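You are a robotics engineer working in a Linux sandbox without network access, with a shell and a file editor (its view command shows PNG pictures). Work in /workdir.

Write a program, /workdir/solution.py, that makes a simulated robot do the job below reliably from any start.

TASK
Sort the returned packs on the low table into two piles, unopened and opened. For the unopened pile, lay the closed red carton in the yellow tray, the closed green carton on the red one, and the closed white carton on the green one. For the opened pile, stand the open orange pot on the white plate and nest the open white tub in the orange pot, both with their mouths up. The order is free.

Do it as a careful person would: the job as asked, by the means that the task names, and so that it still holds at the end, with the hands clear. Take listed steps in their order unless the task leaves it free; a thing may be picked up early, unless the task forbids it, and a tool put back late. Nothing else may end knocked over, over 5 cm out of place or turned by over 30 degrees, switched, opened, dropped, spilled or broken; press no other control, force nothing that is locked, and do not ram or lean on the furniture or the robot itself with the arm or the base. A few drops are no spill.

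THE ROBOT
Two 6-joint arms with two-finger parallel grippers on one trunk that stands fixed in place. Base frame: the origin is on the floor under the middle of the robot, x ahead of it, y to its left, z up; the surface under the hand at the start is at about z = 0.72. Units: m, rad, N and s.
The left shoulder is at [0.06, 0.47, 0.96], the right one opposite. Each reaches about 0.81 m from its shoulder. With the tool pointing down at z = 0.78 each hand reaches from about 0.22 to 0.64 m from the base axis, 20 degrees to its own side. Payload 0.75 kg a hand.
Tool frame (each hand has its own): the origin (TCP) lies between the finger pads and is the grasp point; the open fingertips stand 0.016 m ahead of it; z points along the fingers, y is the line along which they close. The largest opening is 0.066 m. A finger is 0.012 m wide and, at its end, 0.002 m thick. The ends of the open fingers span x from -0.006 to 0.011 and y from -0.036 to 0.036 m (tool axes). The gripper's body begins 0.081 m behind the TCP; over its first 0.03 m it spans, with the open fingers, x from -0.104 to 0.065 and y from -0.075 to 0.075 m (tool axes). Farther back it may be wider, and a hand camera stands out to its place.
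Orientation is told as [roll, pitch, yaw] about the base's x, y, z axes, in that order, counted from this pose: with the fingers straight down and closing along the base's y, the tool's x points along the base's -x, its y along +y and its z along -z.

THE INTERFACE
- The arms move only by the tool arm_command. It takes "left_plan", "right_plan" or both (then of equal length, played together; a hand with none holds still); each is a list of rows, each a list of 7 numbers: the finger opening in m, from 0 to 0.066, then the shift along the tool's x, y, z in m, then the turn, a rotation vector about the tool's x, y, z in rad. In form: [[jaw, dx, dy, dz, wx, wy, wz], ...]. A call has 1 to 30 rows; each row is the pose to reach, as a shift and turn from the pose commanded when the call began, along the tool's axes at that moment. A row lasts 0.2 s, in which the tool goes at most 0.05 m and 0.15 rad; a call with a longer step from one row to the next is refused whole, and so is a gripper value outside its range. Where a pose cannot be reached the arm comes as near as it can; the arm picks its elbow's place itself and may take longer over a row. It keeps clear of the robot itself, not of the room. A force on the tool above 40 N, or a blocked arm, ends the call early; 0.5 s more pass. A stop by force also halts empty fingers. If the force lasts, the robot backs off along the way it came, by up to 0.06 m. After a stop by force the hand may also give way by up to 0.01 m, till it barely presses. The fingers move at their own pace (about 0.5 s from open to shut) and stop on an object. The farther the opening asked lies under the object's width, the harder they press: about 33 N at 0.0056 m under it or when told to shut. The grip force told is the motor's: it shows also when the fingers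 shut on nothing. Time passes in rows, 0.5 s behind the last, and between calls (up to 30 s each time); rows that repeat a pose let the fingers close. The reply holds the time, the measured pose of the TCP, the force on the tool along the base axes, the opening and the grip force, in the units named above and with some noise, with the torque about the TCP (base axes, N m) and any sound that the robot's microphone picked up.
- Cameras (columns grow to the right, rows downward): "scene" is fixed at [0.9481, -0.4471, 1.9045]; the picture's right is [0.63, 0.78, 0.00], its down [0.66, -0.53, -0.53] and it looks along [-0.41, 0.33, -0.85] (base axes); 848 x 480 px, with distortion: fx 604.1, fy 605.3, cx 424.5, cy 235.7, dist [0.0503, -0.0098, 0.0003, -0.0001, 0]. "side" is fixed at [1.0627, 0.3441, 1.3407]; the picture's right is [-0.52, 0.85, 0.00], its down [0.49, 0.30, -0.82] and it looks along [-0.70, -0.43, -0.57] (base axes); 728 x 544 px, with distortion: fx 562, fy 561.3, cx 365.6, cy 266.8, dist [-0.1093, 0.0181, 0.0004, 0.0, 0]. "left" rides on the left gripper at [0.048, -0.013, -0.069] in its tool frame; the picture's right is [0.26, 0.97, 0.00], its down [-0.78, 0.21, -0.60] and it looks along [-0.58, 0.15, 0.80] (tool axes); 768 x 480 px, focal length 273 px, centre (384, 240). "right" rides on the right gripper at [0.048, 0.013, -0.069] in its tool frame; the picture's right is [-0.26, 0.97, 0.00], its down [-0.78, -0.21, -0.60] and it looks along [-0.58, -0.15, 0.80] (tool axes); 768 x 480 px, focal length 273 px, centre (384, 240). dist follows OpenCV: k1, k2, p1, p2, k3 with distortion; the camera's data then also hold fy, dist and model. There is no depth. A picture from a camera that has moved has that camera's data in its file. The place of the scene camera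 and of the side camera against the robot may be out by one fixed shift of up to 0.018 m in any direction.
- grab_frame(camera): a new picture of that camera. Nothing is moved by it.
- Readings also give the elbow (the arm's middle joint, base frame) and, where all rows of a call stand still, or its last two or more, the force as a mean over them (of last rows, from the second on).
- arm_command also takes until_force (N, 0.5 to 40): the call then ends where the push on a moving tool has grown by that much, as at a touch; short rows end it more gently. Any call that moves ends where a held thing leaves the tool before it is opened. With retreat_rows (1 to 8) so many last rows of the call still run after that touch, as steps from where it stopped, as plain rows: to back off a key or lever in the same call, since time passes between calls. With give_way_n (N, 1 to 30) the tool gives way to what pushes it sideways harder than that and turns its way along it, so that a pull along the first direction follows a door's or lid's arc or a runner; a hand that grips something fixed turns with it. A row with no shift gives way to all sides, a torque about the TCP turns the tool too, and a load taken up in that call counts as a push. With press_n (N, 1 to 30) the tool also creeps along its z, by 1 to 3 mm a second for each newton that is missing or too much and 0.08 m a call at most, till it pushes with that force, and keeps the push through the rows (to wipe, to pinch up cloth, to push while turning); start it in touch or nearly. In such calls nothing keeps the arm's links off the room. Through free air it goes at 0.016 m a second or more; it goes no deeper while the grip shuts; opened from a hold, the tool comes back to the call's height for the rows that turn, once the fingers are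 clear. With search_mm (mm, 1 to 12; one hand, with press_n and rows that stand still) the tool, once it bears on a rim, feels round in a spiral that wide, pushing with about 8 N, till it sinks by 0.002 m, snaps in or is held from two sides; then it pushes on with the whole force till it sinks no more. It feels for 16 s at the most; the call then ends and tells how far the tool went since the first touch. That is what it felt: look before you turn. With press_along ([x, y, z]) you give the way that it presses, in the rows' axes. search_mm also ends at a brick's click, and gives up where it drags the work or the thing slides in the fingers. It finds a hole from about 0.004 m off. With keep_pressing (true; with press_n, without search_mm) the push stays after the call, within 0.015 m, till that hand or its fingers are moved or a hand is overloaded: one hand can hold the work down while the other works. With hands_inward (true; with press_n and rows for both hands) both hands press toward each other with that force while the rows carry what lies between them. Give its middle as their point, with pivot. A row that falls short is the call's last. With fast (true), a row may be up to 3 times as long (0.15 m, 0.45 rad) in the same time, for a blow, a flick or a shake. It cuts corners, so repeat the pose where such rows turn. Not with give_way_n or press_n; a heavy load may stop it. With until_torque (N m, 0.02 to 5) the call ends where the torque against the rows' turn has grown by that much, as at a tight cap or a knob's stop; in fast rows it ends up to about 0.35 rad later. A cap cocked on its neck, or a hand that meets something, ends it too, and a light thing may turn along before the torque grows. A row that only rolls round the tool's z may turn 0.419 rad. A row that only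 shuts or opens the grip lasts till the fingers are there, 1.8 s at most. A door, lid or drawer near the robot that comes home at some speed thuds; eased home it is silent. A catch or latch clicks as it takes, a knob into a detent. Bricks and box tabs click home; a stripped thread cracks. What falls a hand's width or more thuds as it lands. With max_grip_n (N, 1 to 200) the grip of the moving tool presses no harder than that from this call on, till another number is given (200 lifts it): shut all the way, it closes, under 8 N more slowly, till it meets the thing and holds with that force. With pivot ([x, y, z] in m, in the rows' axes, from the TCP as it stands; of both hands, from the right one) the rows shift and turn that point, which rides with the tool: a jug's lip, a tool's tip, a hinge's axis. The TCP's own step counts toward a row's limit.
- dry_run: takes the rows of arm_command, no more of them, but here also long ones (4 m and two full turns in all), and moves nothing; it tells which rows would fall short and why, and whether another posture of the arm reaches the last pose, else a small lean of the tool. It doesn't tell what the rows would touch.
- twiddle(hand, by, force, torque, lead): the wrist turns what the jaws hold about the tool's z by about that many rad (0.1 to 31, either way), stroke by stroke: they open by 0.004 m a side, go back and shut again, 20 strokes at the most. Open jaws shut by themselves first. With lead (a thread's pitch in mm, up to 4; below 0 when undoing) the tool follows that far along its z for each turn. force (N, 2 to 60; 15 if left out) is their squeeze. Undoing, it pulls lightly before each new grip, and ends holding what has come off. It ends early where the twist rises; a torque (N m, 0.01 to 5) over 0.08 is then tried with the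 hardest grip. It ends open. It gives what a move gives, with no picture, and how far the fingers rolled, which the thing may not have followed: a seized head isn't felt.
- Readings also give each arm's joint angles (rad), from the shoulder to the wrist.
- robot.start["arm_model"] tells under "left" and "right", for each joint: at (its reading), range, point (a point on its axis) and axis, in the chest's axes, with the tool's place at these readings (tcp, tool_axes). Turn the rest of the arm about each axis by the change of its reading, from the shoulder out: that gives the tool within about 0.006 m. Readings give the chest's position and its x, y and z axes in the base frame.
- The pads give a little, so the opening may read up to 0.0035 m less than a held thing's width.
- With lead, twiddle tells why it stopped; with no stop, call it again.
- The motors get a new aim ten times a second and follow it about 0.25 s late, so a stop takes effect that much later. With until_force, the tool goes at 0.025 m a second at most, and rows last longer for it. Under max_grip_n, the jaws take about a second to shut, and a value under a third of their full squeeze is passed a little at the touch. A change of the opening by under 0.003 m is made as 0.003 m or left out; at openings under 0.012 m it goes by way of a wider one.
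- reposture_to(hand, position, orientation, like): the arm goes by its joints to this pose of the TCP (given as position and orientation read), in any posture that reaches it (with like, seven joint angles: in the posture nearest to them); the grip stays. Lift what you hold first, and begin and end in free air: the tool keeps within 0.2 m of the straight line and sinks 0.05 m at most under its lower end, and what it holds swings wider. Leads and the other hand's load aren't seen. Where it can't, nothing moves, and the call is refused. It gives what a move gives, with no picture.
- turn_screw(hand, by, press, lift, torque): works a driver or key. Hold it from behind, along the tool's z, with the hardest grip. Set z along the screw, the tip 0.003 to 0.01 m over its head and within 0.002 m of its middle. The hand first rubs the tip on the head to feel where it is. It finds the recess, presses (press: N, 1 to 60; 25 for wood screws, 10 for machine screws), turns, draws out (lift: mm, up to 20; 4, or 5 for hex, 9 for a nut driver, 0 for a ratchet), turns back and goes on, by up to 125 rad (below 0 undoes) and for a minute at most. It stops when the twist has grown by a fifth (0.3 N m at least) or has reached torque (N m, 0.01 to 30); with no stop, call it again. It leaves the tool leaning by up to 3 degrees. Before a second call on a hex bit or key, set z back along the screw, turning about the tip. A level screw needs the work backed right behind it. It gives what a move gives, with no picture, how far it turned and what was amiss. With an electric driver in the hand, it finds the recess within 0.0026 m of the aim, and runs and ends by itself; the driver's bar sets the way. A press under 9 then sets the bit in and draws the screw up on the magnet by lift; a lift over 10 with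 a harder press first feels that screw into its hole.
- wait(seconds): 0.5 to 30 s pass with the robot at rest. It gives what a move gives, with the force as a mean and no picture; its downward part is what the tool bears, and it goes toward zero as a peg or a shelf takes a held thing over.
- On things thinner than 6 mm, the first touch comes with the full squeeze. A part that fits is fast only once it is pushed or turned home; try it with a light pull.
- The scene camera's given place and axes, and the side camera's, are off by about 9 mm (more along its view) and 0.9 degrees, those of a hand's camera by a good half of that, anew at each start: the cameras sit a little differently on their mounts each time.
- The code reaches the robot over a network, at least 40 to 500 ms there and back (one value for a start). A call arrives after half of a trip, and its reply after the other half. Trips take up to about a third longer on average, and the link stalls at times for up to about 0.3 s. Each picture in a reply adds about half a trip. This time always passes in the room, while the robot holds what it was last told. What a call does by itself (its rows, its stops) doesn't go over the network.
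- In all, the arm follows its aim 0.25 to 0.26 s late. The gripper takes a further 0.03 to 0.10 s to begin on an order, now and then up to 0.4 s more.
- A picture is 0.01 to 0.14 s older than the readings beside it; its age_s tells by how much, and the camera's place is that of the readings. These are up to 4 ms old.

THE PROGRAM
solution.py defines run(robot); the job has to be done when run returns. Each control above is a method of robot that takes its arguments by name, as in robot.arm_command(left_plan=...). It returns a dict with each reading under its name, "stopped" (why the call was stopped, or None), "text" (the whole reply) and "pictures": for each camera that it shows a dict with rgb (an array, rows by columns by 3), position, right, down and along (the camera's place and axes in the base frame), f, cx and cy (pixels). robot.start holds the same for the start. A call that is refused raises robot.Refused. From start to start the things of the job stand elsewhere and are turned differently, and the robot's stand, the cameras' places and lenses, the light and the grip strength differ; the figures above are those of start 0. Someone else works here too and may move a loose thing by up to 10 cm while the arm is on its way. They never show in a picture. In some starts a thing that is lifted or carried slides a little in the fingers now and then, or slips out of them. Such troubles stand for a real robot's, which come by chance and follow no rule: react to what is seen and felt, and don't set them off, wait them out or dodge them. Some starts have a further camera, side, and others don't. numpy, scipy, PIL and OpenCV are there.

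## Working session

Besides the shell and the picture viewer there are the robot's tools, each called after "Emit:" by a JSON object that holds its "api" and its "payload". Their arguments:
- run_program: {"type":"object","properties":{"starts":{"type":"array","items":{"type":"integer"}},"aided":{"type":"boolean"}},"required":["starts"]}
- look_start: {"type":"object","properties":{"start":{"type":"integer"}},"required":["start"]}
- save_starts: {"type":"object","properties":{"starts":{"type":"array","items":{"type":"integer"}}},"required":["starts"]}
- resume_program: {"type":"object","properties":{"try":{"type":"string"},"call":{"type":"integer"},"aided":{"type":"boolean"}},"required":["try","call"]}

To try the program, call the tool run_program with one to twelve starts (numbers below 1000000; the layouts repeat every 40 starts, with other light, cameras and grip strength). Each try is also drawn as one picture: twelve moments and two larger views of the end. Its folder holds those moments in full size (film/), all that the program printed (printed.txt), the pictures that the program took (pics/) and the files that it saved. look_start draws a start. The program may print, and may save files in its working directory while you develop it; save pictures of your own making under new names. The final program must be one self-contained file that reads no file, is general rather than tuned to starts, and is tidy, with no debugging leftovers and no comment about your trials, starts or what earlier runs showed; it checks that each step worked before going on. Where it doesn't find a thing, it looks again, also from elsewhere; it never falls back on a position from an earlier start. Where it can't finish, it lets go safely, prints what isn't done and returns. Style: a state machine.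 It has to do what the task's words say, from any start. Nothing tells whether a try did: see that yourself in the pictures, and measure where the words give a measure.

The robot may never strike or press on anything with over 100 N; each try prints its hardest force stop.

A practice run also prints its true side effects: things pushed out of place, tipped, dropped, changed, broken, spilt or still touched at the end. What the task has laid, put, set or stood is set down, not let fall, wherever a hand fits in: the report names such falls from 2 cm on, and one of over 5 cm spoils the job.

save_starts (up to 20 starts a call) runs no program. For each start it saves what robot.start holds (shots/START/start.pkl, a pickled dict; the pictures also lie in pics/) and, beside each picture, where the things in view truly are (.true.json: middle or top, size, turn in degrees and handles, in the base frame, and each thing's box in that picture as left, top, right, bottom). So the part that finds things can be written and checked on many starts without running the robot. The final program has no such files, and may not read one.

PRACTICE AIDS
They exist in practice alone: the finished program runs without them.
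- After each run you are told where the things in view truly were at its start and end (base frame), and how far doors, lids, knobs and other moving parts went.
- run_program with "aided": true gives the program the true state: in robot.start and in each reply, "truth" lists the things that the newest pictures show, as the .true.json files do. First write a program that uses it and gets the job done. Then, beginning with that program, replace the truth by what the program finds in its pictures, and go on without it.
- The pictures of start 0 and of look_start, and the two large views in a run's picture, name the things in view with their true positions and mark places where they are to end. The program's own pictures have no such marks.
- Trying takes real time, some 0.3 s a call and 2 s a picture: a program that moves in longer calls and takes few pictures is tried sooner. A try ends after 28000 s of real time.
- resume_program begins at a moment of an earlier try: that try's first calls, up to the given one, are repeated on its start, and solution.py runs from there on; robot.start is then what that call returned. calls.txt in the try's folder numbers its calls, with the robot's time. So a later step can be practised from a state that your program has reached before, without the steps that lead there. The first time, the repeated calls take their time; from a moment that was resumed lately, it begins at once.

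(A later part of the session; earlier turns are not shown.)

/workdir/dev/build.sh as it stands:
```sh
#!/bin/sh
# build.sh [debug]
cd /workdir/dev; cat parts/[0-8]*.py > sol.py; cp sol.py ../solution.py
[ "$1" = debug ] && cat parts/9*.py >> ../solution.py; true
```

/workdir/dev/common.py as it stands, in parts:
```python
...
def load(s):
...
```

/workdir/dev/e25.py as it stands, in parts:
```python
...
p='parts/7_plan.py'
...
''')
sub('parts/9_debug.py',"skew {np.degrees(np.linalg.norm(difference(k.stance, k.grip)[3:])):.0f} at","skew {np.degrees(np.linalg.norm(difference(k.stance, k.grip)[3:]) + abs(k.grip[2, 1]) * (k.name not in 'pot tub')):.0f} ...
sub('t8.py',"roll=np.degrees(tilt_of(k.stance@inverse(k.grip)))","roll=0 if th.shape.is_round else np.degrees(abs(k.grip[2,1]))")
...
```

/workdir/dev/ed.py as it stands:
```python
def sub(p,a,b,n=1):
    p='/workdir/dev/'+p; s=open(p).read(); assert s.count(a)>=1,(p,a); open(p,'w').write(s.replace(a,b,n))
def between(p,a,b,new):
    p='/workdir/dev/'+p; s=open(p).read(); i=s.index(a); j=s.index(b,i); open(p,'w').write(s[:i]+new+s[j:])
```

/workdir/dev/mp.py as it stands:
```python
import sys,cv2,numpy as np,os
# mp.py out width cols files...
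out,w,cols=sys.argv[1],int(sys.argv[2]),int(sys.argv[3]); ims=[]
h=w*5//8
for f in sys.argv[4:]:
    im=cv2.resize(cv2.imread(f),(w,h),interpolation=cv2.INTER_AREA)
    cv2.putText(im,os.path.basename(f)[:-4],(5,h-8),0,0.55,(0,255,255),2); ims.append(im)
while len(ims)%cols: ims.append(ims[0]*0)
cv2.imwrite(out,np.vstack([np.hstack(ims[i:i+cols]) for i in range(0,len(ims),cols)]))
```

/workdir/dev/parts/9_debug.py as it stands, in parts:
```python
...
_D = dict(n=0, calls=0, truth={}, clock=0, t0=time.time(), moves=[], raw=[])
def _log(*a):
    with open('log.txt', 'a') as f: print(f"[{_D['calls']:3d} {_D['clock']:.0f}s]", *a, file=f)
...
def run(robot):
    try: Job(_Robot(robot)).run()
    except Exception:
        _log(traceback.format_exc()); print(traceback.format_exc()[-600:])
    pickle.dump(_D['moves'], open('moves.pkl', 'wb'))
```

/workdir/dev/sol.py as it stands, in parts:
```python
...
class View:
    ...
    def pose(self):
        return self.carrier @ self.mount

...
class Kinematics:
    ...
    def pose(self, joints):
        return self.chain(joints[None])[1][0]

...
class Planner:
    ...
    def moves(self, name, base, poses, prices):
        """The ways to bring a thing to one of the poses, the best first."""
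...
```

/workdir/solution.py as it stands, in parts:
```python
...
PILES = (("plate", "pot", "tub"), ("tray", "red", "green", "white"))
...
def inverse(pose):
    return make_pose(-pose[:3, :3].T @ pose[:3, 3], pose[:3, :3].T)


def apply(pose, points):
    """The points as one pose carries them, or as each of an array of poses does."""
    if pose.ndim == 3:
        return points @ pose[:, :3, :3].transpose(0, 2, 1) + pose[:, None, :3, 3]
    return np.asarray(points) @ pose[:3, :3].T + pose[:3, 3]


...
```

```bash
cd /workdir/runs; for s in 28 37; do echo "== $s"; awk '/MOVE pot/{f=1} /MOVE red/{f=0} f' 010_start$s/log.txt | grep -v "via\|drill\|jaw" | sed -E 's/(tra|red|gre|whi)\*? [0-9.]+\/[0-9.]+(\[[^]]*\])?//g' | awk '/SET_DOWN/{c=14} c-->0' | cut -c1-170; done
```

```text
== 28
[ 56 93s] SET_DOWN (real 238) err [-0.6  1.6 -1.5  2.3  3.3 -1.9]
[ 69 114s]   feel short 5.4 left [-1.4 -1.3 -5.4 -0.3  0.7  0.2]
[ 69 114s] RELEASE (real 269) err [-0.8  1.6 -1.4  2.2  3.3 -2.1]
[ 71 117s]   settle off 3.4
[ 74 121s]   #24 right:  pla 0.96/0.5[-2,7,-1] pot 0.89/0.9[-1,6,-1]
[ 74 121s] REVIEW (real 281) err [-0.6  1.3 -1.5  2.6  3.4 -2.3]
[ 76 126s]   #25 scene:    pla 0.96/0.8 tub 0.93/1.0[-1,6,0]  pot 0.84/1.0[-1,5,-1]
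[ 77 126s]   #26 side:    pla 0.99/1.0 tub 0.89/1.0[-1,6,0]  pot 0.64/1.0[-1,6,-1]
[ 78 126s]   #27 left:    pla 0.93/0.8 tub 0.92/0.7[-1,6,0]  pot 0.77/1.0[-1,6,-1]
[ 79 126s]   #28 right:   pla 0.80/0.9 tub 0.73/1.0[0,6,0]  pot 0.56/1.0[-1,6,-1]
[ 79 126s] CHOOSE (real 307) err [ 0.7  2.4 -2.2  3.3  2.6 -0. ]
[ 79 126s] APPROACH (real 312) err [ 0.7  2.4 -2.2  3.3  2.6 -0. ]
[ 82 140s]   #29 right:   pla 0.91/0.7[-2,8,-1] tub 0.90/1.0[-1,6,0]  pot 0.70/0.6[-2,6,-1]
[ 84 143s]   #30 right:  pla 0.90/0.3[-2,8,-1] tub 0.86/1.0[-1,7,0]  pot 0.85/0.6[-2,6,-1]
[108 174s] SET_DOWN (real 393) err [ 0.6 -1.3 -2.2  2.5  3.7 -2. ]
[130 206s]   feel short 6.4 left [-3.3 -1.5 -6.4 -0.6  0.8 -0.1]
[131 206s]   #41 right:  pla 0.99/0.2[-1,7,-1] pot 0.40/0.4[-8,3,-1] tub* 0.65/0.4[-4,5,0]
[131 206s]   held 0.65 gap 0.0024 vs plan [ 1.5 -1.5 -1.   0.2 -1.9 -2.9] tilt 0.3
[131 206s] RELEASE (real 453) err [ 0.1 -1.4 -2.4  2.3  3.6 -2.2]
[134 212s]   settle off 1.8
[137 216s]   #42 right:  pla 0.98/0.4[-1,5,-1]  pot 0.81/0.6[-1,3,-1] tub 0.77/0.7[-2,3,0]
[137 216s] REVIEW (real 469) err [ 1.  -3.4 -3.9  2.5  3.4 -2.1]
[139 221s]   #43 scene:    pla 0.98/0.8  pot 0.82/0.8[-1,3,0] tub 0.86/0.6[-1,4,0]
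[140 221s]   #44 side:    pla 0.99/1.0  pot 0.69/1.0[-2,4,0] tub 0.79/0.8[-1,5,0]
[141 221s]   #45 left:    pla 0.92/0.8  pot 0.70/0.8[-2,4,0] tub 0.85/0.6[-1,5,0]
[142 221s]   #46 right:   pla 0.88/0.8  pot 0.74/0.8[-2,4,0] tub 0.62/0.6[-1,4,0]
[142 221s] CHOOSE (real 494) err [ 2.   2.2 -3.2  3.1  3.1 -0.2]
== 37
[ 50 71s] SET_DOWN (real 196) err [-1.3  3.8 -4.4 -5.  -1.1  4.8]
[ 61 85s]   feel short 7.3 left [-1.8 -1.1 -7.3 -0.3  0.6 -0.1]
[ 62 85s]   #21 right:   pla 0.72/0.2[1,5,0]  pot* 0.91/0.6[1,1,3]
[ 62 85s]   held 0.91 gap 0.0035 vs plan [ 0.1 -1.  -0.5 -0.5  0.2  3. ] tilt 0.8
[ 62 85s] RELEASE (real 223) err [-1.7  3.4 -4.5 -5.  -1.1  5.1]
[ 64 88s]   settle off 3.7
[ 67 92s]   #22 right:    pla 0.82/0.5[2,3,0] pot 0.91/1.0[2,1,0]
[ 67 92s] REVIEW (real 233) err [-0.7  3.6 -8.2 -4.3 -0.8  5.3]
[ 69 96s]   #23 scene:    pla 0.95/1.0 tub 0.93/1.0[1,5,1]  pot 0.68/1.0[1,2,-1]
[ 70 96s]   #24 side:    pla 0.97/1.0 tub 0.90/1.0[1,5,1]  pot 0.47/1.0[1,3,-1]
[ 71 96s]   #25 left:    pla 0.98/0.8  pot 0.88/1.0[1,2,-1]
[ 72 96s]   #26 right:   pla 0.92/0.8 tub 0.87/1.0[0,6,1]  pot 0.71/1.0[1,3,0]
[ 72 96s] CHOOSE (real 250) err [ 0.5  2.9 -7.9 -4.5  0.8  3. ]
[ 72 96s] APPROACH (real 252) err [ 0.5  2.9 -7.9 -4.5  0.8  3. ]
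[102 135s] SET_DOWN (real 326) err [-2.6  5.1 -6.  -5.2 -1.3  3.9]
[124 161s]   feel short 4.4 left [-0.3 -0.7 -4.4 -0.2  0.2  0.1]
[124 161s] RELEASE (real 374) err [-2.8  5.2 -5.9 -5.  -1.1  4.5]
[126 163s]   settle off 2.1
[129 167s]   #38 right:   pla 0.97/0.5[2,2,0]  pot 0.87/0.6[3,1,-1] tub 0.81/0.7[2,2,0]
[129 167s] REVIEW (real 386) err [ 1.   5.  -7.5 -4.9 -0.7  4.7]
[131 172s]   #39 scene:    pla 0.96/1.0  pot 0.80/0.8[2,1,0] tub 0.57/0.7[2,2,0]
[132 172s]   #40 side:    pla 0.96/1.0  pot 0.65/1.0[1,2,0] tub 0.92/0.8[1,2,0]
[133 172s]   #41 left:    pla 0.98/0.8  pot 0.82/0.8[1,1,1] tub 0.85/0.6[1,2,0]
[134 172s]   #42 right:   pla 0.93/0.8  pot 0.83/0.8[1,2,1] tub 0.76/0.6[1,2,0]
[134 172s] CHOOSE (real 403) err [-0.5  1.8 -5.9 -4.5  1.   2.7]
```

```bash
cd /workdir/runs; ls 010_start28 | grep -v dbg_; ls 010_start28/film; cat 010_start28/calls.txt | sed -n 50,72p | cut -c1-200; cd ../dev; python - <<'E'
import pickle,numpy as np
np.set_printoptions(precision=1,suppress=True,linewidth=200)
for s,lo,hi in ((28,53,72),(28,106,134),(37,47,64),(37,100,126)):
    M=pickle.load(open(f'/workdir/runs/010_start{s}/moves.pkl','rb'))
    print(s,[ (n,tuple((pose[:3,3]*1e3).round(0).astype(int))) for n,state,h,rows,aim,rd,pose,gap,F,ff in M if lo<=n<=hi].__repr__().replace('np.int64','').replace('((','(').replace('), (',',').replace(')))',')'))
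E
```

```text
calls.txt
film
film.png
log.txt
moves.pkl
pics
printed.txt
solution.py
00_0s.png
01_38s.png
02_72s.png
03_96s.png
04_138s.png
05_184s.png
06_222s.png
07_314s.png
08_388s.png
09_431s.png
10_484s.png
11_516s.png
50 88.6 s grab_frame
51 89.8 s grab_frame
52 90.6 s grab_frame
53 93.1 s arm_command
54 93.4 s grab_frame
55 94.7 s grab_frame
56 95.6 s grab_frame
57 98.0 s arm_command
58 99.4 s arm_command
59 100.6 s arm_command
60 101.8 s arm_command
61 103.2 s arm_command
62 104.4 s arm_command
63 105.9 s arm_command
64 107.2 s arm_command
65 108.4 s arm_command
66 109.8 s arm_command
67 111.2 s arm_command
68 112.7 s arm_command
69 114.0 s arm_command
70 115.7 s arm_command
71 116.9 s arm_command
72 119.3 s arm_command
28 [(53, (608,-192,806)),57, (611,-191,805)),58, (609,-194,798)),59, (608,-193,792)),60, (610,-192,791)),61, (609,-193,785)),62, (610,-193,783)),63, (609,-193,778)),64, (610,-191,774)),65, (609,-192,773)),66, (610,-192,772)),67, (610,-192,772)),68, (611,-192,772)),69, (611,-191,772)),70, (609,-193,770)),71, (606,-194,777)),72, (593,-218,850)]
28 [(106, (621,-185,875)),109, (623,-183,874)),110, (622,-186,867)),111, (622,-186,863)),112, (621,-184,858)),113, (621,-186,852)),114, (624,-186,853)),115, (622,-185,848)),116, (621,-184,842)),117, (621,-186,837)),118, (623,-185,837)),119, (623,-185,830)),120, (623,-185,829)),121, (622,-186,824)),122, (621,-186,818)),123, (622,-184,816)),124, (622,-184,813)),125, (622,-185,807)),126, (622,-187,802)),127, (623,-186,802)),128, (625,-185,802)),129, (625,-184,802)),130, (625,-184,802)),132, (627,-183,802)),133, (621,-186,808)),134, (621,-185,812)]
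37 [(48, (603,-119,805)),51, (601,-121,799)),52, (602,-122,798)),53, (601,-121,795)),54, (600,-120,791)),55, (600,-120,785)),56, (601,-121,781)),57, (602,-120,779)),58, (601,-120,777)),59, (603,-120,777)),60, (603,-120,776)),61, (603,-120,777)),63, (602,-120,776)),64, (598,-125,783)]
37 [(100, (607,-110,875)),103, (607,-113,865)),104, (609,-110,868)),105, (608,-112,863)),106, (608,-112,858)),107, (608,-111,854)),108, (607,-111,850)),109, (607,-111,842)),110, (608,-112,841)),111, (609,-111,839)),112, (607,-111,833)),113, (607,-111,829)),114, (609,-112,826)),115, (607,-112,819)),116, (608,-111,819)),117, (609,-111,815)),118, (606,-112,808)),119, (609,-111,805)),120, (609,-111,802)),121, (610,-110,802)),122, (609,-111,802)),123, (608,-111,802)),124, (608,-111,802)),125, (609,-111,802)),126, (603,-115,810)]
```

```bash
cd /workdir/dev; python mp.py /tmp/m.png 700 2 ../runs/010_start28/dbg_019.jpg ../runs/010_start28/dbg_023.jpg ../runs/010_start28/dbg_024.jpg ../runs/010_start28/dbg_042.jpg; grep -n "MOVE\|pla " ../runs/010_start28/log.txt | sed -E 's/(tra|red|gre|whi)\*? [0-9.]+\/[0-9.]+(\[[^]]*\])?//g' | sed -n 14,30p | cut -c1-150
```

```text
42:[ 43 76s]   #15 right:   pla 0.71/0.1[-3,8,-1] pot* 0.89/0.5[-1,4,-1]
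43:[ 44 76s]   #16 scene:    pla 0.99/1.0[-2,8,-1] tub 0.93/1.0[-1,7,0]  pot* 0.84/0.9[-2,3,0]
50:[ 50 88s]   #18 right:  pla 0.95/0.2[-2,7,-1]  pot* 0.85/0.5[-1,5,-1]
52:[ 51 88s]   #19 right:  pla 0.98/0.2[-1,6,-1]  pot* 0.87/0.5[-1,5,-1]
53:[ 52 88s]   #20 scene:    pla 0.98/0.8[-2,7,-1] tub 0.92/1.0[-1,6,0]  pot* 0.77/0.8[-1,5,0]
54:[ 54 93s]   #21 right:  pla 0.97/0.2[-2,7,-1]  pot* 0.90/0.4[-1,6,-1]
56:[ 55 93s]   #22 right:  pla 0.97/0.2[-2,7,-1]  pot* 0.86/0.5[-1,6,-1]
57:[ 56 93s]   #23 scene:    pla 0.98/0.8[-2,7,-1] tub 0.92/1.0[-1,6,0]  pot* 0.78/0.8[-2,6,0]
64:[ 74 121s]   #24 right:  pla 0.96/0.5[-2,7,-1] pot 0.89/0.9[-1,6,-1]
66:[ 76 126s]   #25 scene:    pla 0.96/0.8 tub 0.93/1.0[-1,6,0]  pot 0.84/1.0[-1,5,-1]
67:[ 77 126s]   #26 side:    pla 0.99/1.0 tub 0.89/1.0[-1,6,0]  pot 0.64/1.0[-1,6,-1]
68:[ 78 126s]   #27 left:    pla 0.93/0.8 tub 0.92/0.7[-1,6,0]  pot 0.77/1.0[-1,6,-1]
69:[ 79 126s]   #28 right:   pla 0.80/0.9 tub 0.73/1.0[0,6,0]  pot 0.56/1.0[-1,6,-1]
72:[ 79 126s]   MOVE tub->pot right lean 25 skew 0 at [-10.9  40.8  62. ] jaw 0.028 slant 0.0 price 0.4/0.5
75:[ 82 140s]   #29 right:   pla 0.91/0.7[-2,8,-1] tub 0.90/1.0[-1,6,0]  pot 0.70/0.6[-2,6,-1]
76:[ 84 143s]   #30 right:  pla 0.90/0.3[-2,8,-1] tub 0.86/1.0[-1,7,0]  pot 0.85/0.6[-2,6,-1]
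78:[ 86 146s]   #31 right:  pla 0.82/0.2[-3,8,-1] tub 0.78/0.9[-1,7,0]  pot 0.80/0.5[-1,6,-1]
```

View /tmp/m.png

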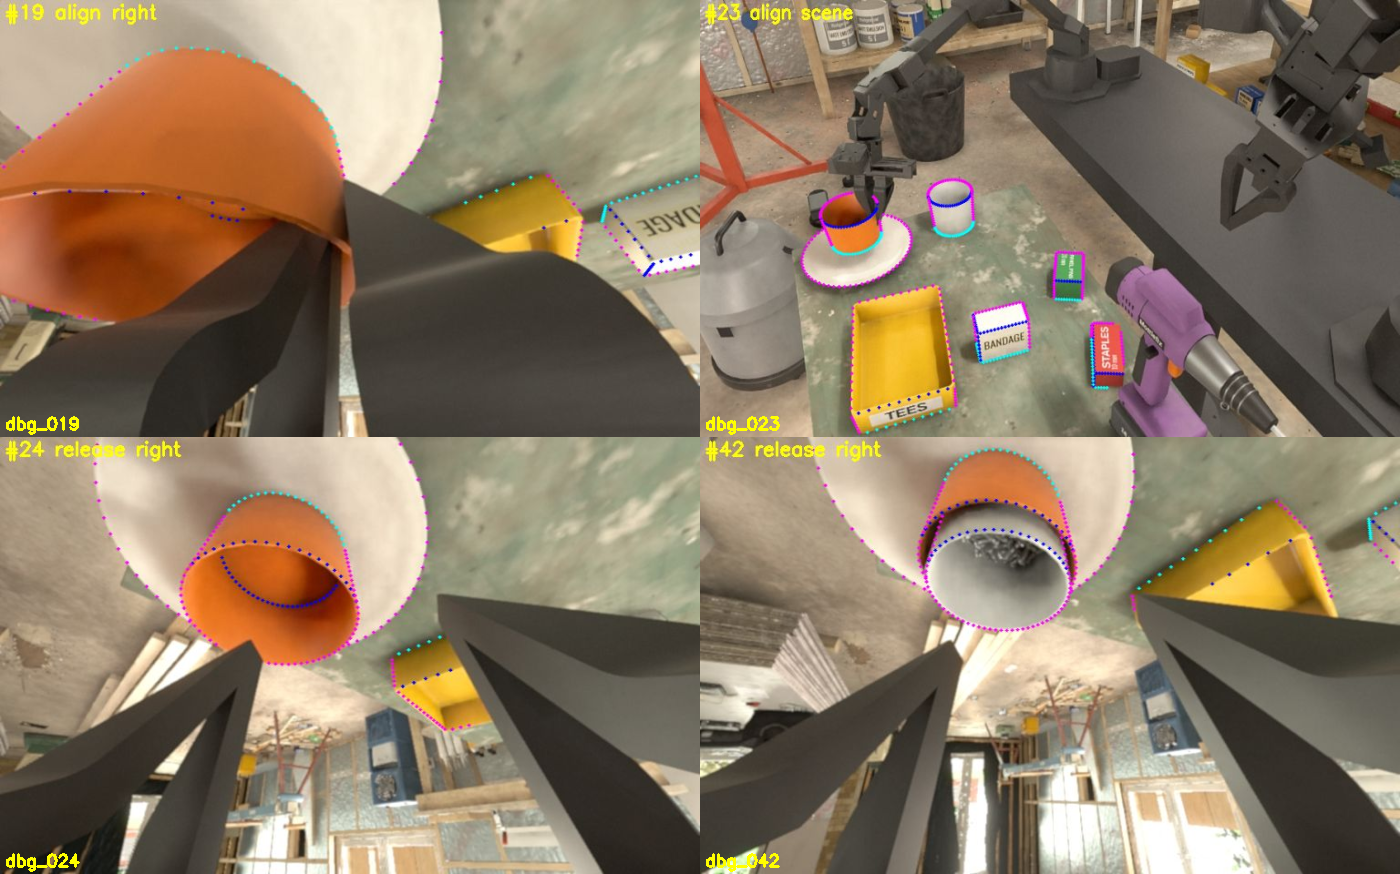

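```bash
cd /workdir/dev; python - <<'E'
from ed import *
sub('parts/9_debug.py',"""    pickle.dump(_D['moves']""","""    T = _D['job'].room.things
    _log('END', *[f"{n}/{b} {apply(inverse(T[b].pose), T[n].pose[:3, 3]) * 1e3}" for p in PILES for n, b in zip(p[1:], p) if n in T and b in T])
    pickle.dump(_D['moves']""")
E
./build.sh debug; python -c "import ast;ast.parse(open('../solution.py').read())"
```

```text
(no output)
```

Emit:
{"api": "run_program", "payload": {"starts": [120,122,123,124,125,135,137,139,148,149,150,152], "aided": true}}

```text
start 120: the program ran to its end; ended at 469 s after 299 calls; force stops 0; side effects: none; picture: runs/011_start120/film.png
truly, at the start (base frame, m): staples box middle [0.325, 0.162, 0.735], turned -148.0 degrees; tees tray top [0.674, 0.131, 0.723], turned -173.0 degrees; panel pins box middle [0.443, -0.054, 0.74], turned 154.0 degrees; bandage box middle [0.499, 0.114, 0.75], turned -112.0 degrees; screw pot middle [0.316, -0.105, 0.75], turned 170.0 degrees; side plate top [0.666, -0.156, 0.726], turned 14.0 degrees; screw tub middle [0.46, -0.195, 0.755], turned -34.0 degrees; screw pot top [0.316, -0.105, 0.724], turned 170.0 degrees; screw gun middle [0.349, 0.3, 0.877], turned 95.0 degrees; screw gun direction switch middle [0.357, 0.28, 0.894], slid to 0.0 (shut 0.0, open 0.012); screw gun trigger middle [0.349, 0.3, 0.883], slid to -0.0 (shut 0.0, open 0.006); battery pack middle [0.35, 0.29, 0.749], turned 95.0 degrees; screw gun chuck middle [0.337, 0.437, 0.93], turned to 0.0 degrees (shut 0.0, open 360.0); side plate middle [0.666, -0.156, 0.73], turned 14.0 degrees; tees tray middle [0.674, 0.131, 0.742], turned -173.0 degrees
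truly, at the end (base frame, m): staples box middle [0.678, 0.159, 0.739], turned 115.0 degrees; tees tray top [0.674, 0.131, 0.723], turned -172.0 degrees; panel pins box middle [0.676, 0.16, 0.774], turned 145.0 degrees; bandage box middle [0.676, 0.161, 0.824], turned -34.0 degrees; screw pot middle [0.662, -0.151, 0.756], turned -111.0 degrees; side plate top [0.666, -0.156, 0.726], turned 14.0 degrees; screw tub middle [0.663, -0.152, 0.765], turned -112.0 degrees; screw pot top [0.662, -0.151, 0.73], turned -111.0 degrees; screw gun chuck middle [0.337, 0.437, 0.93], turned to 0.0 degrees (shut 0.0, open 360.0); screw gun direction switch middle [0.357, 0.28, 0.894], slid to 0.0 (shut 0.0, open 0.012); screw gun trigger middle [0.349, 0.3, 0.883], slid to -0.0 (shut 0.0, open 0.006); screw gun middle [0.349, 0.3, 0.877], turned 95.0 degrees; battery pack middle [0.35, 0.29, 0.749], turned 95.0 degrees
truly, parts that move: screw gun direction switch slides from 0 (shut) to 12 (open) mm: 0 at the start, 0 to 0 on the way, 0 at the end; screw gun trigger slides from 0 (shut) to 6 (open) mm: -0 at the start, -0 to -0 on the way, -0 at the end; screw gun chuck turns from 0 (shut) to 360 (open) degrees: 0 at the start, 0 to 0 on the way, 0 at the end
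Both piles stand.

start 122: the program ran to its end; ended at 477 s after 337 calls; force stops 0; side effects: bandage box tipped; panel pins box tipped; panel pins box was dropped, not set down; picture: runs/011_start122/film.png
truly, at the start (base frame, m): staples box middle [0.498, -0.189, 0.735], turned -13.0 degrees; tees tray top [0.35, -0.195, 0.723], turned -4.0 degrees; panel pins box middle [0.615, 0.058, 0.74], turned -46.0 degrees; bandage box middle [0.5, 0.006, 0.75], turned -72.0 degrees; screw pot middle [0.498, 0.121, 0.75], turned -177.0 degrees; side plate top [0.279, 0.18, 0.726], turned -168.0 degrees; screw tub middle [0.53, 0.24, 0.755], turned -11.0 degrees; tees tray middle [0.35, -0.195, 0.742], turned -4.0 degrees; side plate middle [0.279, 0.18, 0.73], turned -168.0 degrees; screw gun direction switch middle [0.593, -0.331, 0.894], slid to 0.0 (shut 0.0, open 0.012); screw gun middle [0.601, -0.35, 0.877], turned -85.0 degrees; screw gun trigger middle [0.601, -0.35, 0.883], slid to -0.0 (shut 0.0, open 0.006); battery pack middle [0.6, -0.34, 0.749], turned -85.0 degrees
truly, at the end (base frame, m): staples box middle [0.347, -0.198, 0.739], turned 176.0 degrees; tees tray top [0.351, -0.193, 0.723], turned -4.0 degrees; panel pins box middle [0.424, -0.06, 0.745], turned -49.0 degrees; bandage box middle [0.47, -0.009, 0.74], turned -51.0 degrees; screw pot middle [0.284, 0.181, 0.756], turned -104.0 degrees; screw tub middle [0.283, 0.181, 0.765], turned -44.0 degrees; screw gun direction switch middle [0.593, -0.331, 0.894], slid to 0.0 (shut 0.0, open 0.012); screw gun chuck middle [0.613, -0.487, 0.93], turned to 0.0 degrees (shut 0.0, open 360.0); screw gun middle [0.601, -0.35, 0.877], turned -85.0 degrees; screw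 gun trigger middle [0.601, -0.35, 0.883], slid to -0.0 (shut 0.0, open 0.006); tees tray middle [0.351, -0.193, 0.742], turned -4.0 degrees
truly, parts that move: screw gun direction switch slides from 0 (shut) to 12 (open) mm: 0 at the start, 0 to 0 on the way, 0 at the end; screw gun trigger slides from 0 (shut) to 6 (open) mm: -0 at the start, -0 to -0 on the way, -0 at the end; screw gun chuck turns from 0 (shut) to 360 (open) degrees: 0 at the start, 0 to 0 on the way, 0 at the end
CARRY: the left arm stopped: stopped in row 10 (left hand): the held thing left the tool; the commanded pose is now the measured one
GRASP: the fingers met something before the green carton
GRASP: the fingers met something before the green carton
APPROACH: the green carton isn't where it was
Not done: green carton on the red carton; white carton on the green carton

start 123: the program ran to its end; ended at 418 s after 294 calls; force stops 0; side effects: none; picture: runs/011_start123/film.png
truly, at the start (base frame, m): staples box middle [0.299, 0.164, 0.735], turned -108.0 degrees; tees tray top [0.674, 0.111, 0.723], turned -163.0 degrees; panel pins box middle [0.337, 0.025, 0.74], turned 83.0 degrees; bandage box middle [0.508, 0.203, 0.75], turned 106.0 degrees; screw pot middle [0.418, -0.107, 0.75], turned 24.0 degrees; side plate top [0.676, -0.198, 0.726], turned -113.0 degrees; screw tub middle [0.353, -0.247, 0.755], turned -45.0 degrees; screw pot top [0.418, -0.107, 0.724], turned 24.0 degrees; screw gun middle [0.349, 0.35, 0.877], turned 95.0 degrees; screw gun direction switch middle [0.357, 0.33, 0.894], slid to 0.0 (shut 0.0, open 0.012); screw gun trigger middle [0.349, 0.35, 0.883], slid to -0.0 (shut 0.0, open 0.006); battery pack middle [0.35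, 0.34, 0.749], turned 95.0 degrees; screw gun chuck middle [0.337, 0.487, 0.93], turned to 0.0 degrees (shut 0.0, open 360.0)
truly, at the end (base frame, m): staples box middle [0.663, 0.143, 0.739], turned 134.0 degrees; tees tray top [0.674, 0.111, 0.723], turned -163.0 degrees; panel pins box middle [0.66, 0.143, 0.774], turned 148.0 degrees; bandage box middle [0.659, 0.143, 0.824], turned 151.0 degrees; screw pot middle [0.675, -0.199, 0.756], turned -44.0 degrees; side plate top [0.676, -0.198, 0.726], turned -113.0 degrees; screw tub middle [0.675, -0.198, 0.765], turned -158.0 degrees; screw pot top [0.675, -0.199, 0.73], turned -44.0 degrees; screw gun chuck middle [0.337, 0.487, 0.93], turned to 0.0 degrees (shut 0.0, open 360.0); screw gun direction switch middle [0.357, 0.33, 0.894], slid to 0.0 (shut 0.0, open 0.012); screw gun middle [0.349, 0.35, 0.877], turned 95.0 degrees; screw gun trigger middle [0.349, 0.35, 0.883], slid to -0.0 (shut 0.0, open 0.006); battery pack middle [0.35, 0.34, 0.749], turned 95.0 degrees
truly, parts that move: screw gun direction switch slides from 0 (shut) to 12 (open) mm: 0 at the start, 0 to 0 on the way, 0 at the end; screw gun trigger slides from 0 (shut) to 6 (open) mm: -0 at the start, -0 to -0 on the way, -0 at the end; screw gun chuck turns from 0 (shut) to 360 (open) degrees: 0 at the start, 0 to 0 on the way, 0 at the end
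Both piles stand.

start 124: the program ran to its end; ended at 456 s after 280 calls; force stops 0; side effects: none; picture: runs/011_start124/film.png
truly, at the start (base frame, m): staples box middle [0.327, 0.17, 0.735], turned 45.0 degrees; tees tray top [0.671, 0.104, 0.723], turned 12.0 degrees; panel pins box middle [0.364, 0.001, 0.74], turned -35.0 degrees; bandage box middle [0.418, 0.165, 0.75], turned -85.0 degrees; screw pot middle [0.445, -0.154, 0.75], turned -1.0 degrees; side plate top [0.66, -0.164, 0.726], turned 101.0 degrees; screw tub middle [0.319, -0.105, 0.755], turned -173.0 degrees; screw pot top [0.445, -0.154, 0.724], turned -1.0 degrees; screw gun middle [0.349, 0.35, 0.877], turned 95.0 degrees; screw gun direction switch middle [0.357, 0.331, 0.894], slid to 0.0 (shut 0.0, open 0.012); screw gun trigger middle [0.349, 0.35, 0.883], slid to -0.0 (shut 0.0, open 0.006); battery pack middle [0.35, 0.34, 0.749], turned 95.0 degrees; tees tray middle [0.671, 0.104, 0.742], turned 12.0 degrees; side plate middle [0.66, -0.164, 0.73], turned 101.0 degrees
truly, at the end (base frame, m): staples box middle [0.667, 0.127, 0.739], turned -30.0 degrees; tees tray top [0.671, 0.104, 0.723], turned 12.0 degrees; panel pins box middle [0.665, 0.129, 0.774], turned -32.0 degrees; bandage box middle [0.663, 0.131, 0.824], turned 150.0 degrees; screw pot middle [0.655, -0.171, 0.756], turned -74.0 degrees; side plate top [0.66, -0.164, 0.726], turned 101.0 degrees; screw tub middle [0.655, -0.17, 0.765], turned 105.0 degrees; screw pot top [0.655, -0.171, 0.73], turned -74.0 degrees; screw gun direction switch middle [0.357, 0.331, 0.894], slid to 0.0 (shut 0.0, open 0.012); screw gun middle [0.349, 0.35, 0.877], turned 95.0 degrees; screw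 gun trigger middle [0.349, 0.35, 0.883], slid to -0.0 (shut 0.0, open 0.006); battery pack middle [0.35, 0.34, 0.749], turned 95.0 degrees
truly, parts that move: screw gun direction switch slides from 0 (shut) to 12 (open) mm: 0 at the start, 0 to 0 on the way, 0 at the end; screw gun trigger slides from 0 (shut) to 6 (open) mm: -0 at the start, -0 to -0 on the way, -0 at the end; screw gun chuck turns from 0 (shut) to 360 (open) degrees: 0 at the start, 0 to 0 on the way, 0 at the end
Both piles stand.

start 125: the program ran to its end; ended at 1857 s after 1073 calls; force stops 4, the hardest at 40 N; side effects: none; picture: runs/011_start125/film.png
truly, at the start (base frame, m): staples box middle [0.339, 0.143, 0.735], turned -48.0 degrees; tees tray top [0.603, 0.02, 0.723], turned 4.0 degrees; panel pins box middle [0.311, -0.01, 0.74], turned -37.0 degrees; bandage box middle [0.456, 0.005, 0.75], turned -58.0 degrees; screw pot middle [0.312, -0.132, 0.75], turned 86.0 degrees; side plate top [0.644, -0.255, 0.726], turned -10.0 degrees; screw tub middle [0.437, -0.21, 0.755], turned 59.0 degrees; screw pot top [0.312, -0.132, 0.724], turned 86.0 degrees; screw gun middle [0.349, 0.3, 0.877], turned 95.0 degrees; screw gun direction switch middle [0.357, 0.28, 0.894], slid to 0.0 (shut 0.0, open 0.012); screw gun trigger middle [0.349, 0.3, 0.883], slid to -0.0 (shut 0.0, open 0.006); battery pack middle [0.35, 0.29, 0.749], turned 95.0 degrees; screw gun chuck middle [0.337, 0.437, 0.93], turned to 0.0 degrees (shut 0.0, open 360.0); side plate middle [0.644, -0.255, 0.73], turned -10.0 degrees
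truly, at the end (base frame, m): staples box middle [0.581, -0.015, 0.739], turned -134.0 degrees; tees tray top [0.576, 0.009, 0.723], turned -1.0 degrees; panel pins box middle [0.58, -0.018, 0.774], turned -136.0 degrees; bandage box middle [0.582, -0.017, 0.824], turned -140.0 degrees; screw pot middle [0.647, -0.253, 0.756], turned 119.0 degrees; screw tub middle [0.649, -0.252, 0.765], turned -8.0 degrees; screw gun direction switch middle [0.357, 0.28, 0.894], slid to 0.0 (shut 0.0, open 0.012); screw gun middle [0.349, 0.3, 0.877], turned 95.0 degrees; screw gun trigger middle [0.349, 0.3, 0.883], slid to -0.0 (shut 0.0, open 0.006); battery pack middle [0.35, 0.29, 0.749], turned 95.0 degrees
truly, parts that move: screw gun direction switch slides from 0 (shut) to 12 (open) mm: 0 at the start, 0 to 0 on the way, 0 at the end; screw gun trigger slides from 0 (shut) to 6 (open) mm: -0 at the start, -0 to -0 on the way, -0 at the end; screw gun chuck turns from 0 (shut) to 360 (open) degrees: 0 at the start, 0 to 0 on the way, 0 at the end
SET_DOWN: the right arm stopped: stopped in row 3 (right hand): the force on the tool passed its limit at 40 N (the readings are from after the stop); the commanded pose is now the measured one
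RECOVER: the right arm stopped: stopped in row 4 (right hand): the force on the tool passed its limit at 40 N (the readings are from after the stop); the commanded pose is now the measured one
CARRY: the right arm stopped: stopped in row 3 (right hand): the force on the tool passed its limit at 40 N (the readings are from after the stop); the commanded pose is now the measured one
ALIGN: the right arm stopped: stopped in row 2 (right hand): the force on the tool passed its limit at 40 N (the readings are from after the stop); the commanded pose is now the measured one
CARRY: the right arm stopped: stopped in row 7 (right hand): the held thing left the tool; the commanded pose is now the measured one
Both piles stand.

start 135: the program ran to its end; ended at 739 s after 477 calls; force stops 2, the hardest at 40 N; side effects: none; picture: runs/011_start135/film.png
truly, at the start (base frame, m): staples box middle [0.378, 0.071, 0.735], turned 89.0 degrees; tees tray top [0.625, 0.033, 0.723], turned -82.0 degrees; panel pins box middle [0.388, -0.033, 0.74], turned -171.0 degrees; bandage box middle [0.556, 0.172, 0.75], turned -113.0 degrees; screw pot middle [0.352, -0.145, 0.75], turned 59.0 degrees; side plate top [0.663, -0.182, 0.726], turned -103.0 degrees; screw tub middle [0.322, -0.289, 0.755], turned -65.0 degrees; screw pot top [0.352, -0.145, 0.724], turned 59.0 degrees; screw gun middle [0.349, 0.3, 0.877], turned 95.0 degrees; screw gun direction switch middle [0.357, 0.28, 0.894], slid to 0.0 (shut 0.0, open 0.012); screw gun chuck middle [0.337, 0.437, 0.93], turned to 0.0 degrees (shut 0.0, open 360.0); battery pack middle [0.35, 0.29, 0.749], turned 95.0 degrees
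truly, at the end (base frame, m): staples box middle [0.565, 0.033, 0.739], turned -12.0 degrees; tees tray top [0.599, 0.029, 0.723], turned -82.0 degrees; panel pins box middle [0.564, 0.031, 0.774], turned -14.0 degrees; bandage box middle [0.564, 0.031, 0.824], turned -42.0 degrees; screw pot middle [0.658, -0.18, 0.756], turned -36.0 degrees; screw tub middle [0.659, -0.181, 0.765], turned 144.0 degrees; screw gun direction switch middle [0.357, 0.28, 0.894], slid to 0.0 (shut 0.0, open 0.012); screw gun middle [0.349, 0.3, 0.877], turned 95.0 degrees; battery pack middle [0.35, 0.29, 0.749], turned 95.0 degrees
truly, parts that move: screw gun direction switch slides from 0 (shut) to 12 (open) mm: 0 at the start, 0 to 0 on the way, 0 at the end; screw gun chuck turns from 0 (shut) to 360 (open) degrees: 0 at the start, 0 to 0 on the way, 0 at the end
APPROACH: the green carton isn't where it was
SET_DOWN: the right arm stopped: stopped in row 3 (right hand): the force on the tool passed its limit at 40 N (the readings are from after the stop); the commanded pose is now the measured one
CARRY: the right arm stopped: stopped in row 3 (right hand): the force on the tool passed its limit at 40 N (the readings are from after the stop); the commanded pose is now the measured one
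Both piles stand.

start 137: the program ran to its end; ended at 559 s after 311 calls; force stops 1, the hardest at 40 N; side effects: none; picture: runs/011_start137/film.png
truly, at the start (base frame, m): staples box middle [0.627, -0.163, 0.735], turned 122.0 degrees; tees tray top [0.345, -0.069, 0.723], turned -166.0 degrees; panel pins box middle [0.566, 0.14, 0.74], turned 148.0 degrees; bandage box middle [0.533, -0.009, 0.75], turned -15.0 degrees; screw pot middle [0.531, 0.262, 0.75], turned -177.0 degrees; side plate top [0.308, 0.224, 0.726], turned -178.0 degrees; screw tub middle [0.658, 0.299, 0.755], turned -119.0 degrees; screw pot top [0.531, 0.262, 0.724], turned -177.0 degrees; side plate middle [0.308, 0.224, 0.73], turned -178.0 degrees; tees tray middle [0.345, -0.069, 0.742], turned -166.0 degrees; screw gun chuck middle [0.663, -0.437, 0.93], turned to 0.0 degrees (shut 0.0, open 360.0)
truly, at the end (base frame, m): staples box middle [0.338, -0.075, 0.739], turned -80.0 degrees; tees tray top [0.345, -0.069, 0.723], turned -166.0 degrees; panel pins box middle [0.34, -0.074, 0.774], turned 100.0 degrees; bandage box middle [0.343, -0.068, 0.824], turned -95.0 degrees; screw pot middle [0.305, 0.219, 0.756], turned 147.0 degrees; side plate top [0.308, 0.224, 0.726], turned -178.0 degrees; screw tub middle [0.306, 0.219, 0.765], turned -33.0 degrees; screw pot top [0.305, 0.219, 0.73], turned 147.0 degrees; screw gun chuck middle [0.663, -0.437, 0.93], turned to 0.0 degrees (shut 0.0, open 360.0); screw gun direction switch middle [0.643, -0.281, 0.894], slid to 0.0 (shut 0.0, open 0.012); screw gun middle [0.651, -0.3, 0.877], turned -85.0 degrees; screw gun trigger middle [0.651, -0.3, 0.883], slid to -0.0 (shut 0.0, open 0.006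); side plate middle [0.308, 0.224, 0.73], turned -178.0 degrees
truly, parts that move: screw gun chuck turns from 0 (shut) to 360 (open) degrees: 0 at the start, 0 to 0 on the way, 0 at the end; screw gun trigger slides from 0 (shut) to 6 (open) mm: -0 at the start, -0 to -0 on the way, -0 at the end; screw gun direction switch slides from 0 (shut) to 12 (open) mm: 0 at the start, 0 to 0 on the way, 0 at the end
CARRY: the right arm stopped: stopped in row 9 (right hand): the force on the tool passed its limit at 40 N (the readings are from after the stop); the commanded pose is now the measured one
APPROACH: the green carton isn't where it was
Both piles stand.

start 139: the program ran to its end; ended at 483 s after 328 calls; force stops 0; side effects: none; picture: runs/011_start139/film.png
truly, at the start (base frame, m): staples box middle [0.335, 0.206, 0.735], turned -7.0 degrees; tees tray top [0.695, 0.14, 0.723], turned -155.0 degrees; panel pins box middle [0.375, 0.096, 0.74], turned 87.0 degrees; bandage box middle [0.495, 0.241, 0.75], turned 81.0 degrees; screw pot middle [0.326, -0.045, 0.75], turned -117.0 degrees; side plate top [0.656, -0.147, 0.726], turned -121.0 degrees; screw tub middle [0.446, -0.207, 0.755], turned -80.0 degrees; screw pot top [0.326, -0.045, 0.724], turned -117.0 degrees; screw gun middle [0.349, 0.4, 0.877], turned 95.0 degrees; screw gun direction switch middle [0.357, 0.38, 0.894], slid to 0.0 (shut 0.0, open 0.012); screw gun trigger middle [0.349, 0.4, 0.883], slid to -0.0 (shut 0.0, open 0.006); battery pack middle [0.35, 0.39, 0.749], turned 95.0 degrees; screw gun chuck middle [0.337, 0.537, 0.93], turned to 0.0 degrees (shut 0.0, open 360.0); side plate middle [0.656, -0.147, 0.73], turned -121.0 degrees
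truly, at the end (base frame, m): staples box middle [0.684, 0.168, 0.739], turned -16.0 degrees; tees tray top [0.695, 0.14, 0.723], turned -155.0 degrees; panel pins box middle [0.684, 0.166, 0.774], turned -17.0 degrees; bandage box middle [0.684, 0.166, 0.824], turned 164.0 degrees; screw pot middle [0.666, -0.149, 0.756], turned 153.0 degrees; side plate top [0.656, -0.147, 0.726], turned -121.0 degrees; screw tub middle [0.667, -0.149, 0.765], turned -152.0 degrees; screw pot top [0.666, -0.149, 0.73], turned 153.0 degrees; screw gun direction switch middle [0.357, 0.38, 0.894], slid to 0.0 (shut 0.0, open 0.012); screw gun middle [0.349, 0.4, 0.877], turned 95.0 degrees; screw gun trigger middle [0.349, 0.4, 0.883], slid to -0.0 (shut 0.0, open 0.006); screw gun chuck middle [0.337, 0.537, 0.93], turned to 0.0 degrees (shut 0.0, open 360.0); battery pack middle [0.35, 0.39, 0.749], turned 95.0 degrees
truly, parts that move: screw gun direction switch slides from 0 (shut) to 12 (open) mm: 0 at the start, 0 to 0 on the way, 0 at the end; screw gun trigger slides from 0 (shut) to 6 (open) mm: -0 at the start, -0 to -0 on the way, -0 at the end; screw gun chuck turns from 0 (shut) to 360 (open) degrees: 0 at the start, 0 to 0 on the way, 0 at the end
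Both piles stand.

start 148: the program ran to its end; ended at 473 s after 291 calls; force stops 0; side effects: none; picture: runs/011_start148/film.png
truly, at the start (base frame, m): staples box middle [0.342, 0.196, 0.735], turned -118.0 degrees; tees tray top [0.629, 0.057, 0.723], turned 171.0 degrees; panel pins box middle [0.321, 0.027, 0.74], turned 60.0 degrees; bandage box middle [0.479, 0.097, 0.75], turned 171.0 degrees; screw pot middle [0.331, -0.094, 0.75], turned 13.0 degrees; side plate top [0.652, -0.222, 0.726], turned 96.0 degrees; screw tub middle [0.459, -0.234, 0.755], turned -117.0 degrees; screw pot top [0.331, -0.094, 0.724], turned 13.0 degrees; screw gun middle [0.349, 0.35, 0.877], turned 95.0 degrees; screw gun direction switch middle [0.357, 0.33, 0.894], slid to 0.0 (shut 0.0, open 0.012); screw gun trigger middle [0.349, 0.35, 0.883], slid to -0.0 (shut 0.0, open 0.006); battery pack middle [0.35, 0.34, 0.749], turned 95.0 degrees; screw gun chuck middle [0.337, 0.487, 0.93], turned to 0.0 degrees (shut 0.0, open 360.0); side plate middle [0.652, -0.222, 0.73], turned 96.0 degrees; tees tray middle [0.629, 0.057, 0.742], turned 171.0 degrees
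truly, at the end (base frame, m): staples box middle [0.624, 0.079, 0.739], turned 171.0 degrees; tees tray top [0.629, 0.057, 0.723], turned 171.0 degrees; panel pins box middle [0.621, 0.082, 0.774], turned 140.0 degrees; bandage box middle [0.619, 0.083, 0.824], turned 144.0 degrees; screw pot middle [0.654, -0.224, 0.756], turned 26.0 degrees; screw tub middle [0.654, -0.223, 0.765], turned -41.0 degrees; screw gun chuck middle [0.337, 0.487, 0.93], turned to 0.0 degrees (shut 0.0, open 360.0); screw gun direction switch middle [0.357, 0.33, 0.894], slid to 0.0 (shut 0.0, open 0.012); screw gun middle [0.349, 0.35, 0.877], turned 95.0 degrees; screw gun trigger middle [0.349, 0.35, 0.883], slid to -0.0 (shut 0.0, open 0.006); battery pack middle [0.35, 0.34, 0.749], turned 95.0 degrees
truly, parts that move: screw gun direction switch slides from 0 (shut) to 12 (open) mm: 0 at the start, 0 to 0 on the way, 0 at the end; screw gun trigger slides from 0 (shut) to 6 (open) mm: -0 at the start, -0 to -0 on the way, -0 at the end; screw gun chuck turns from 0 (shut) to 360 (open) degrees: 0 at the start, 0 to 0 on the way, 0 at the end
Both piles stand.

start 149: the program ran to its end; ended at 713 s after 440 calls; force stops 0; side effects: none; picture: runs/011_start149/film.png
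truly, at the start (base frame, m): staples box middle [0.399, 0.179, 0.735], turned 7.0 degrees; tees tray top [0.676, 0.128, 0.723], turned -51.0 degrees; panel pins box middle [0.386, 0.094, 0.74], turned 122.0 degrees; bandage box middle [0.472, 0.073, 0.75], turned -83.0 degrees; screw pot middle [0.405, -0.129, 0.75], turned 115.0 degrees; side plate top [0.659, -0.196, 0.726], turned 21.0 degrees; screw tub middle [0.303, -0.284, 0.755], turned -94.0 degrees; screw pot top [0.405, -0.129, 0.724], turned 115.0 degrees; screw gun middle [0.349, 0.3, 0.877], turned 95.0 degrees; screw gun direction switch middle [0.357, 0.28, 0.894], slid to 0.0 (shut 0.0, open 0.012); screw gun trigger middle [0.349, 0.3, 0.883], slid to -0.0 (shut 0.0, open 0.006); battery pack middle [0.35, 0.29, 0.749], turned 95.0 degrees; screw gun chuck middle [0.337, 0.437, 0.93], turned to 0.0 degrees (shut 0.0, open 360.0); tees tray middle [0.676, 0.128, 0.742], turned -51.0 degrees; side plate middle [0.659, -0.196, 0.73], turned 21.0 degrees
truly, at the end (base frame, m): staples box middle [0.671, 0.118, 0.739], turned 144.0 degrees; tees tray top [0.676, 0.128, 0.723], turned -51.0 degrees; panel pins box middle [0.67, 0.12, 0.774], turned 142.0 degrees; bandage box middle [0.67, 0.122, 0.824], turned -35.0 degrees; screw pot middle [0.663, -0.195, 0.756], turned 178.0 degrees; screw tub middle [0.664, -0.195, 0.765], turned 119.0 degrees; screw gun chuck middle [0.337, 0.437, 0.93], turned to 0.0 degrees (shut 0.0, open 360.0); screw gun direction switch middle [0.357, 0.28, 0.894], slid to 0.0 (shut 0.0, open 0.012); screw gun trigger middle [0.349, 0.3, 0.883], slid to -0.0 (shut 0.0, open 0.006); screw gun middle [0.349, 0.3, 0.877], turned 95.0 degrees; battery pack middle [0.35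, 0.29, 0.749], turned 95.0 degrees
truly, parts that move: screw gun direction switch slides from 0 (shut) to 12 (open) mm: 0 at the start, 0 to 0 on the way, 0 at the end; screw gun trigger slides from 0 (shut) to 6 (open) mm: -0 at the start, -0 to -0 on the way, -0 at the end; screw gun chuck turns from 0 (shut) to 360 (open) degrees: 0 at the start, 0 to 0 on the way, 0 at the end
APPROACH: the red carton isn't where it was
Both piles stand.

start 150: the program ran to its end; ended at 666 s after 408 calls; force stops 1, the hardest at 40 N; side effects: none; picture: runs/011_start150/film.png
truly, at the start (base frame, m): staples box middle [0.338, 0.097, 0.735], turned 137.0 degrees; tees tray top [0.653, 0.088, 0.723], turned 98.0 degrees; panel pins box middle [0.307, -0.059, 0.74], turned 134.0 degrees; bandage box middle [0.473, 0.063, 0.75], turned 94.0 degrees; screw pot middle [0.438, -0.122, 0.75], turned 71.0 degrees; side plate top [0.651, -0.207, 0.726], turned -91.0 degrees; screw tub middle [0.373, -0.298, 0.755], turned 103.0 degrees; screw pot top [0.438, -0.122, 0.724], turned 71.0 degrees; screw gun middle [0.349, 0.3, 0.877], turned 95.0 degrees; screw gun direction switch middle [0.357, 0.28, 0.894], slid to 0.0 (shut 0.0, open 0.012); screw gun trigger middle [0.349, 0.3, 0.883], slid to -0.0 (shut 0.0, open 0.006); side plate middle [0.651, -0.207, 0.73], turned -91.0 degrees; screw gun chuck middle [0.337, 0.437, 0.93], turned to 0.0 degrees (shut 0.0, open 360.0); battery pack middle [0.35, 0.29, 0.749], turned 95.0 degrees
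truly, at the end (base frame, m): staples box middle [0.624, 0.088, 0.739], turned 132.0 degrees; tees tray top [0.653, 0.088, 0.723], turned 98.0 degrees; panel pins box middle [0.626, 0.087, 0.774], turned 147.0 degrees; bandage box middle [0.626, 0.089, 0.824], turned 149.0 degrees; screw pot middle [0.654, -0.208, 0.756], turned -1.0 degrees; screw tub middle [0.654, -0.208, 0.765], turned 17.0 degrees; screw gun chuck middle [0.337, 0.437, 0.93], turned to 0.0 degrees (shut 0.0, open 360.0); screw gun direction switch middle [0.357, 0.28, 0.894], slid to 0.0 (shut 0.0, open 0.012); screw gun trigger middle [0.349, 0.3, 0.883], slid to -0.0 (shut 0.0, open 0.006); screw gun middle [0.349, 0.3, 0.877], turned 95.0 degrees; battery pack middle [0.35, 0.29, 0.749], turned 95.0 degrees
truly, parts that move: screw gun direction switch slides from 0 (shut) to 12 (open) mm: 0 at the start, 0 to 0 on the way, 0 at the end; screw gun trigger slides from 0 (shut) to 6 (open) mm: -0 at the start, -0 to -0 on the way, -0 at the end; screw gun chuck turns from 0 (shut) to 360 (open) degrees: 0 at the start, 0 to 0 on the way, 0 at the end
SET_DOWN: the left arm stopped: stopped in row 2 (left hand): the force on the tool passed its limit at 40 N (the readings are from after the stop); the commanded pose is now the measured one
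Both piles stand.

start 152: the program ran to its end; ended at 482 s after 339 calls; force stops 0; side effects: none; picture: runs/011_start152/film.png
truly, at the start (base frame, m): staples box middle [0.436, 0.165, 0.735], turned 6.0 degrees; tees tray top [0.645, 0.105, 0.723], turned -161.0 degrees; panel pins box middle [0.328, 0.097, 0.74], turned 54.0 degrees; bandage box middle [0.453, 0.041, 0.75], turned 91.0 degrees; screw pot middle [0.388, -0.145, 0.75], turned 122.0 degrees; side plate top [0.673, -0.22, 0.726], turned 55.0 degrees; screw tub middle [0.361, -0.289, 0.755], turned 88.0 degrees; screw pot top [0.388, -0.145, 0.724], turned 122.0 degrees; screw gun middle [0.349, 0.3, 0.877], turned 95.0 degrees; screw gun direction switch middle [0.357, 0.281, 0.894], slid to 0.0 (shut 0.0, open 0.012); battery pack middle [0.35, 0.29, 0.749], turned 95.0 degrees; screw gun chuck middle [0.337, 0.437, 0.93], turned to 0.0 degrees (shut 0.0, open 360.0)
truly, at the end (base frame, m): staples box middle [0.659, 0.124, 0.739], turned 123.0 degrees; tees tray top [0.645, 0.105, 0.723], turned -161.0 degrees; panel pins box middle [0.657, 0.126, 0.774], turned -42.0 degrees; bandage box middle [0.656, 0.129, 0.824], turned 139.0 degrees; screw pot middle [0.675, -0.226, 0.756], turned 164.0 degrees; side plate top [0.673, -0.22, 0.726], turned 55.0 degrees; screw tub middle [0.675, -0.225, 0.765], turned -149.0 degrees; screw pot top [0.675, -0.226, 0.73], turned 164.0 degrees; screw gun chuck middle [0.337, 0.437, 0.93], turned to 0.0 degrees (shut 0.0, open 360.0); screw gun direction switch middle [0.357, 0.281, 0.894], slid to 0.0 (shut 0.0, open 0.012); screw gun middle [0.349, 0.3, 0.877], turned 95.0 degrees; battery pack middle [0.35, 0.29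, 0.749], turned 95.0 degrees
truly, parts that move: screw gun direction switch slides from 0 (shut) to 12 (open) mm: 0 at the start, 0 to 0 on the way, 0 at the end; screw gun chuck turns from 0 (shut) to 360 (open) degrees: 0 at the start, 0 to 0 on the way, 0 at the end; screw gun trigger slides from 0 (shut) to 6 (open) mm: -0 at the start, -0 to -0 on the way, -0 at the end
Both piles stand.
```

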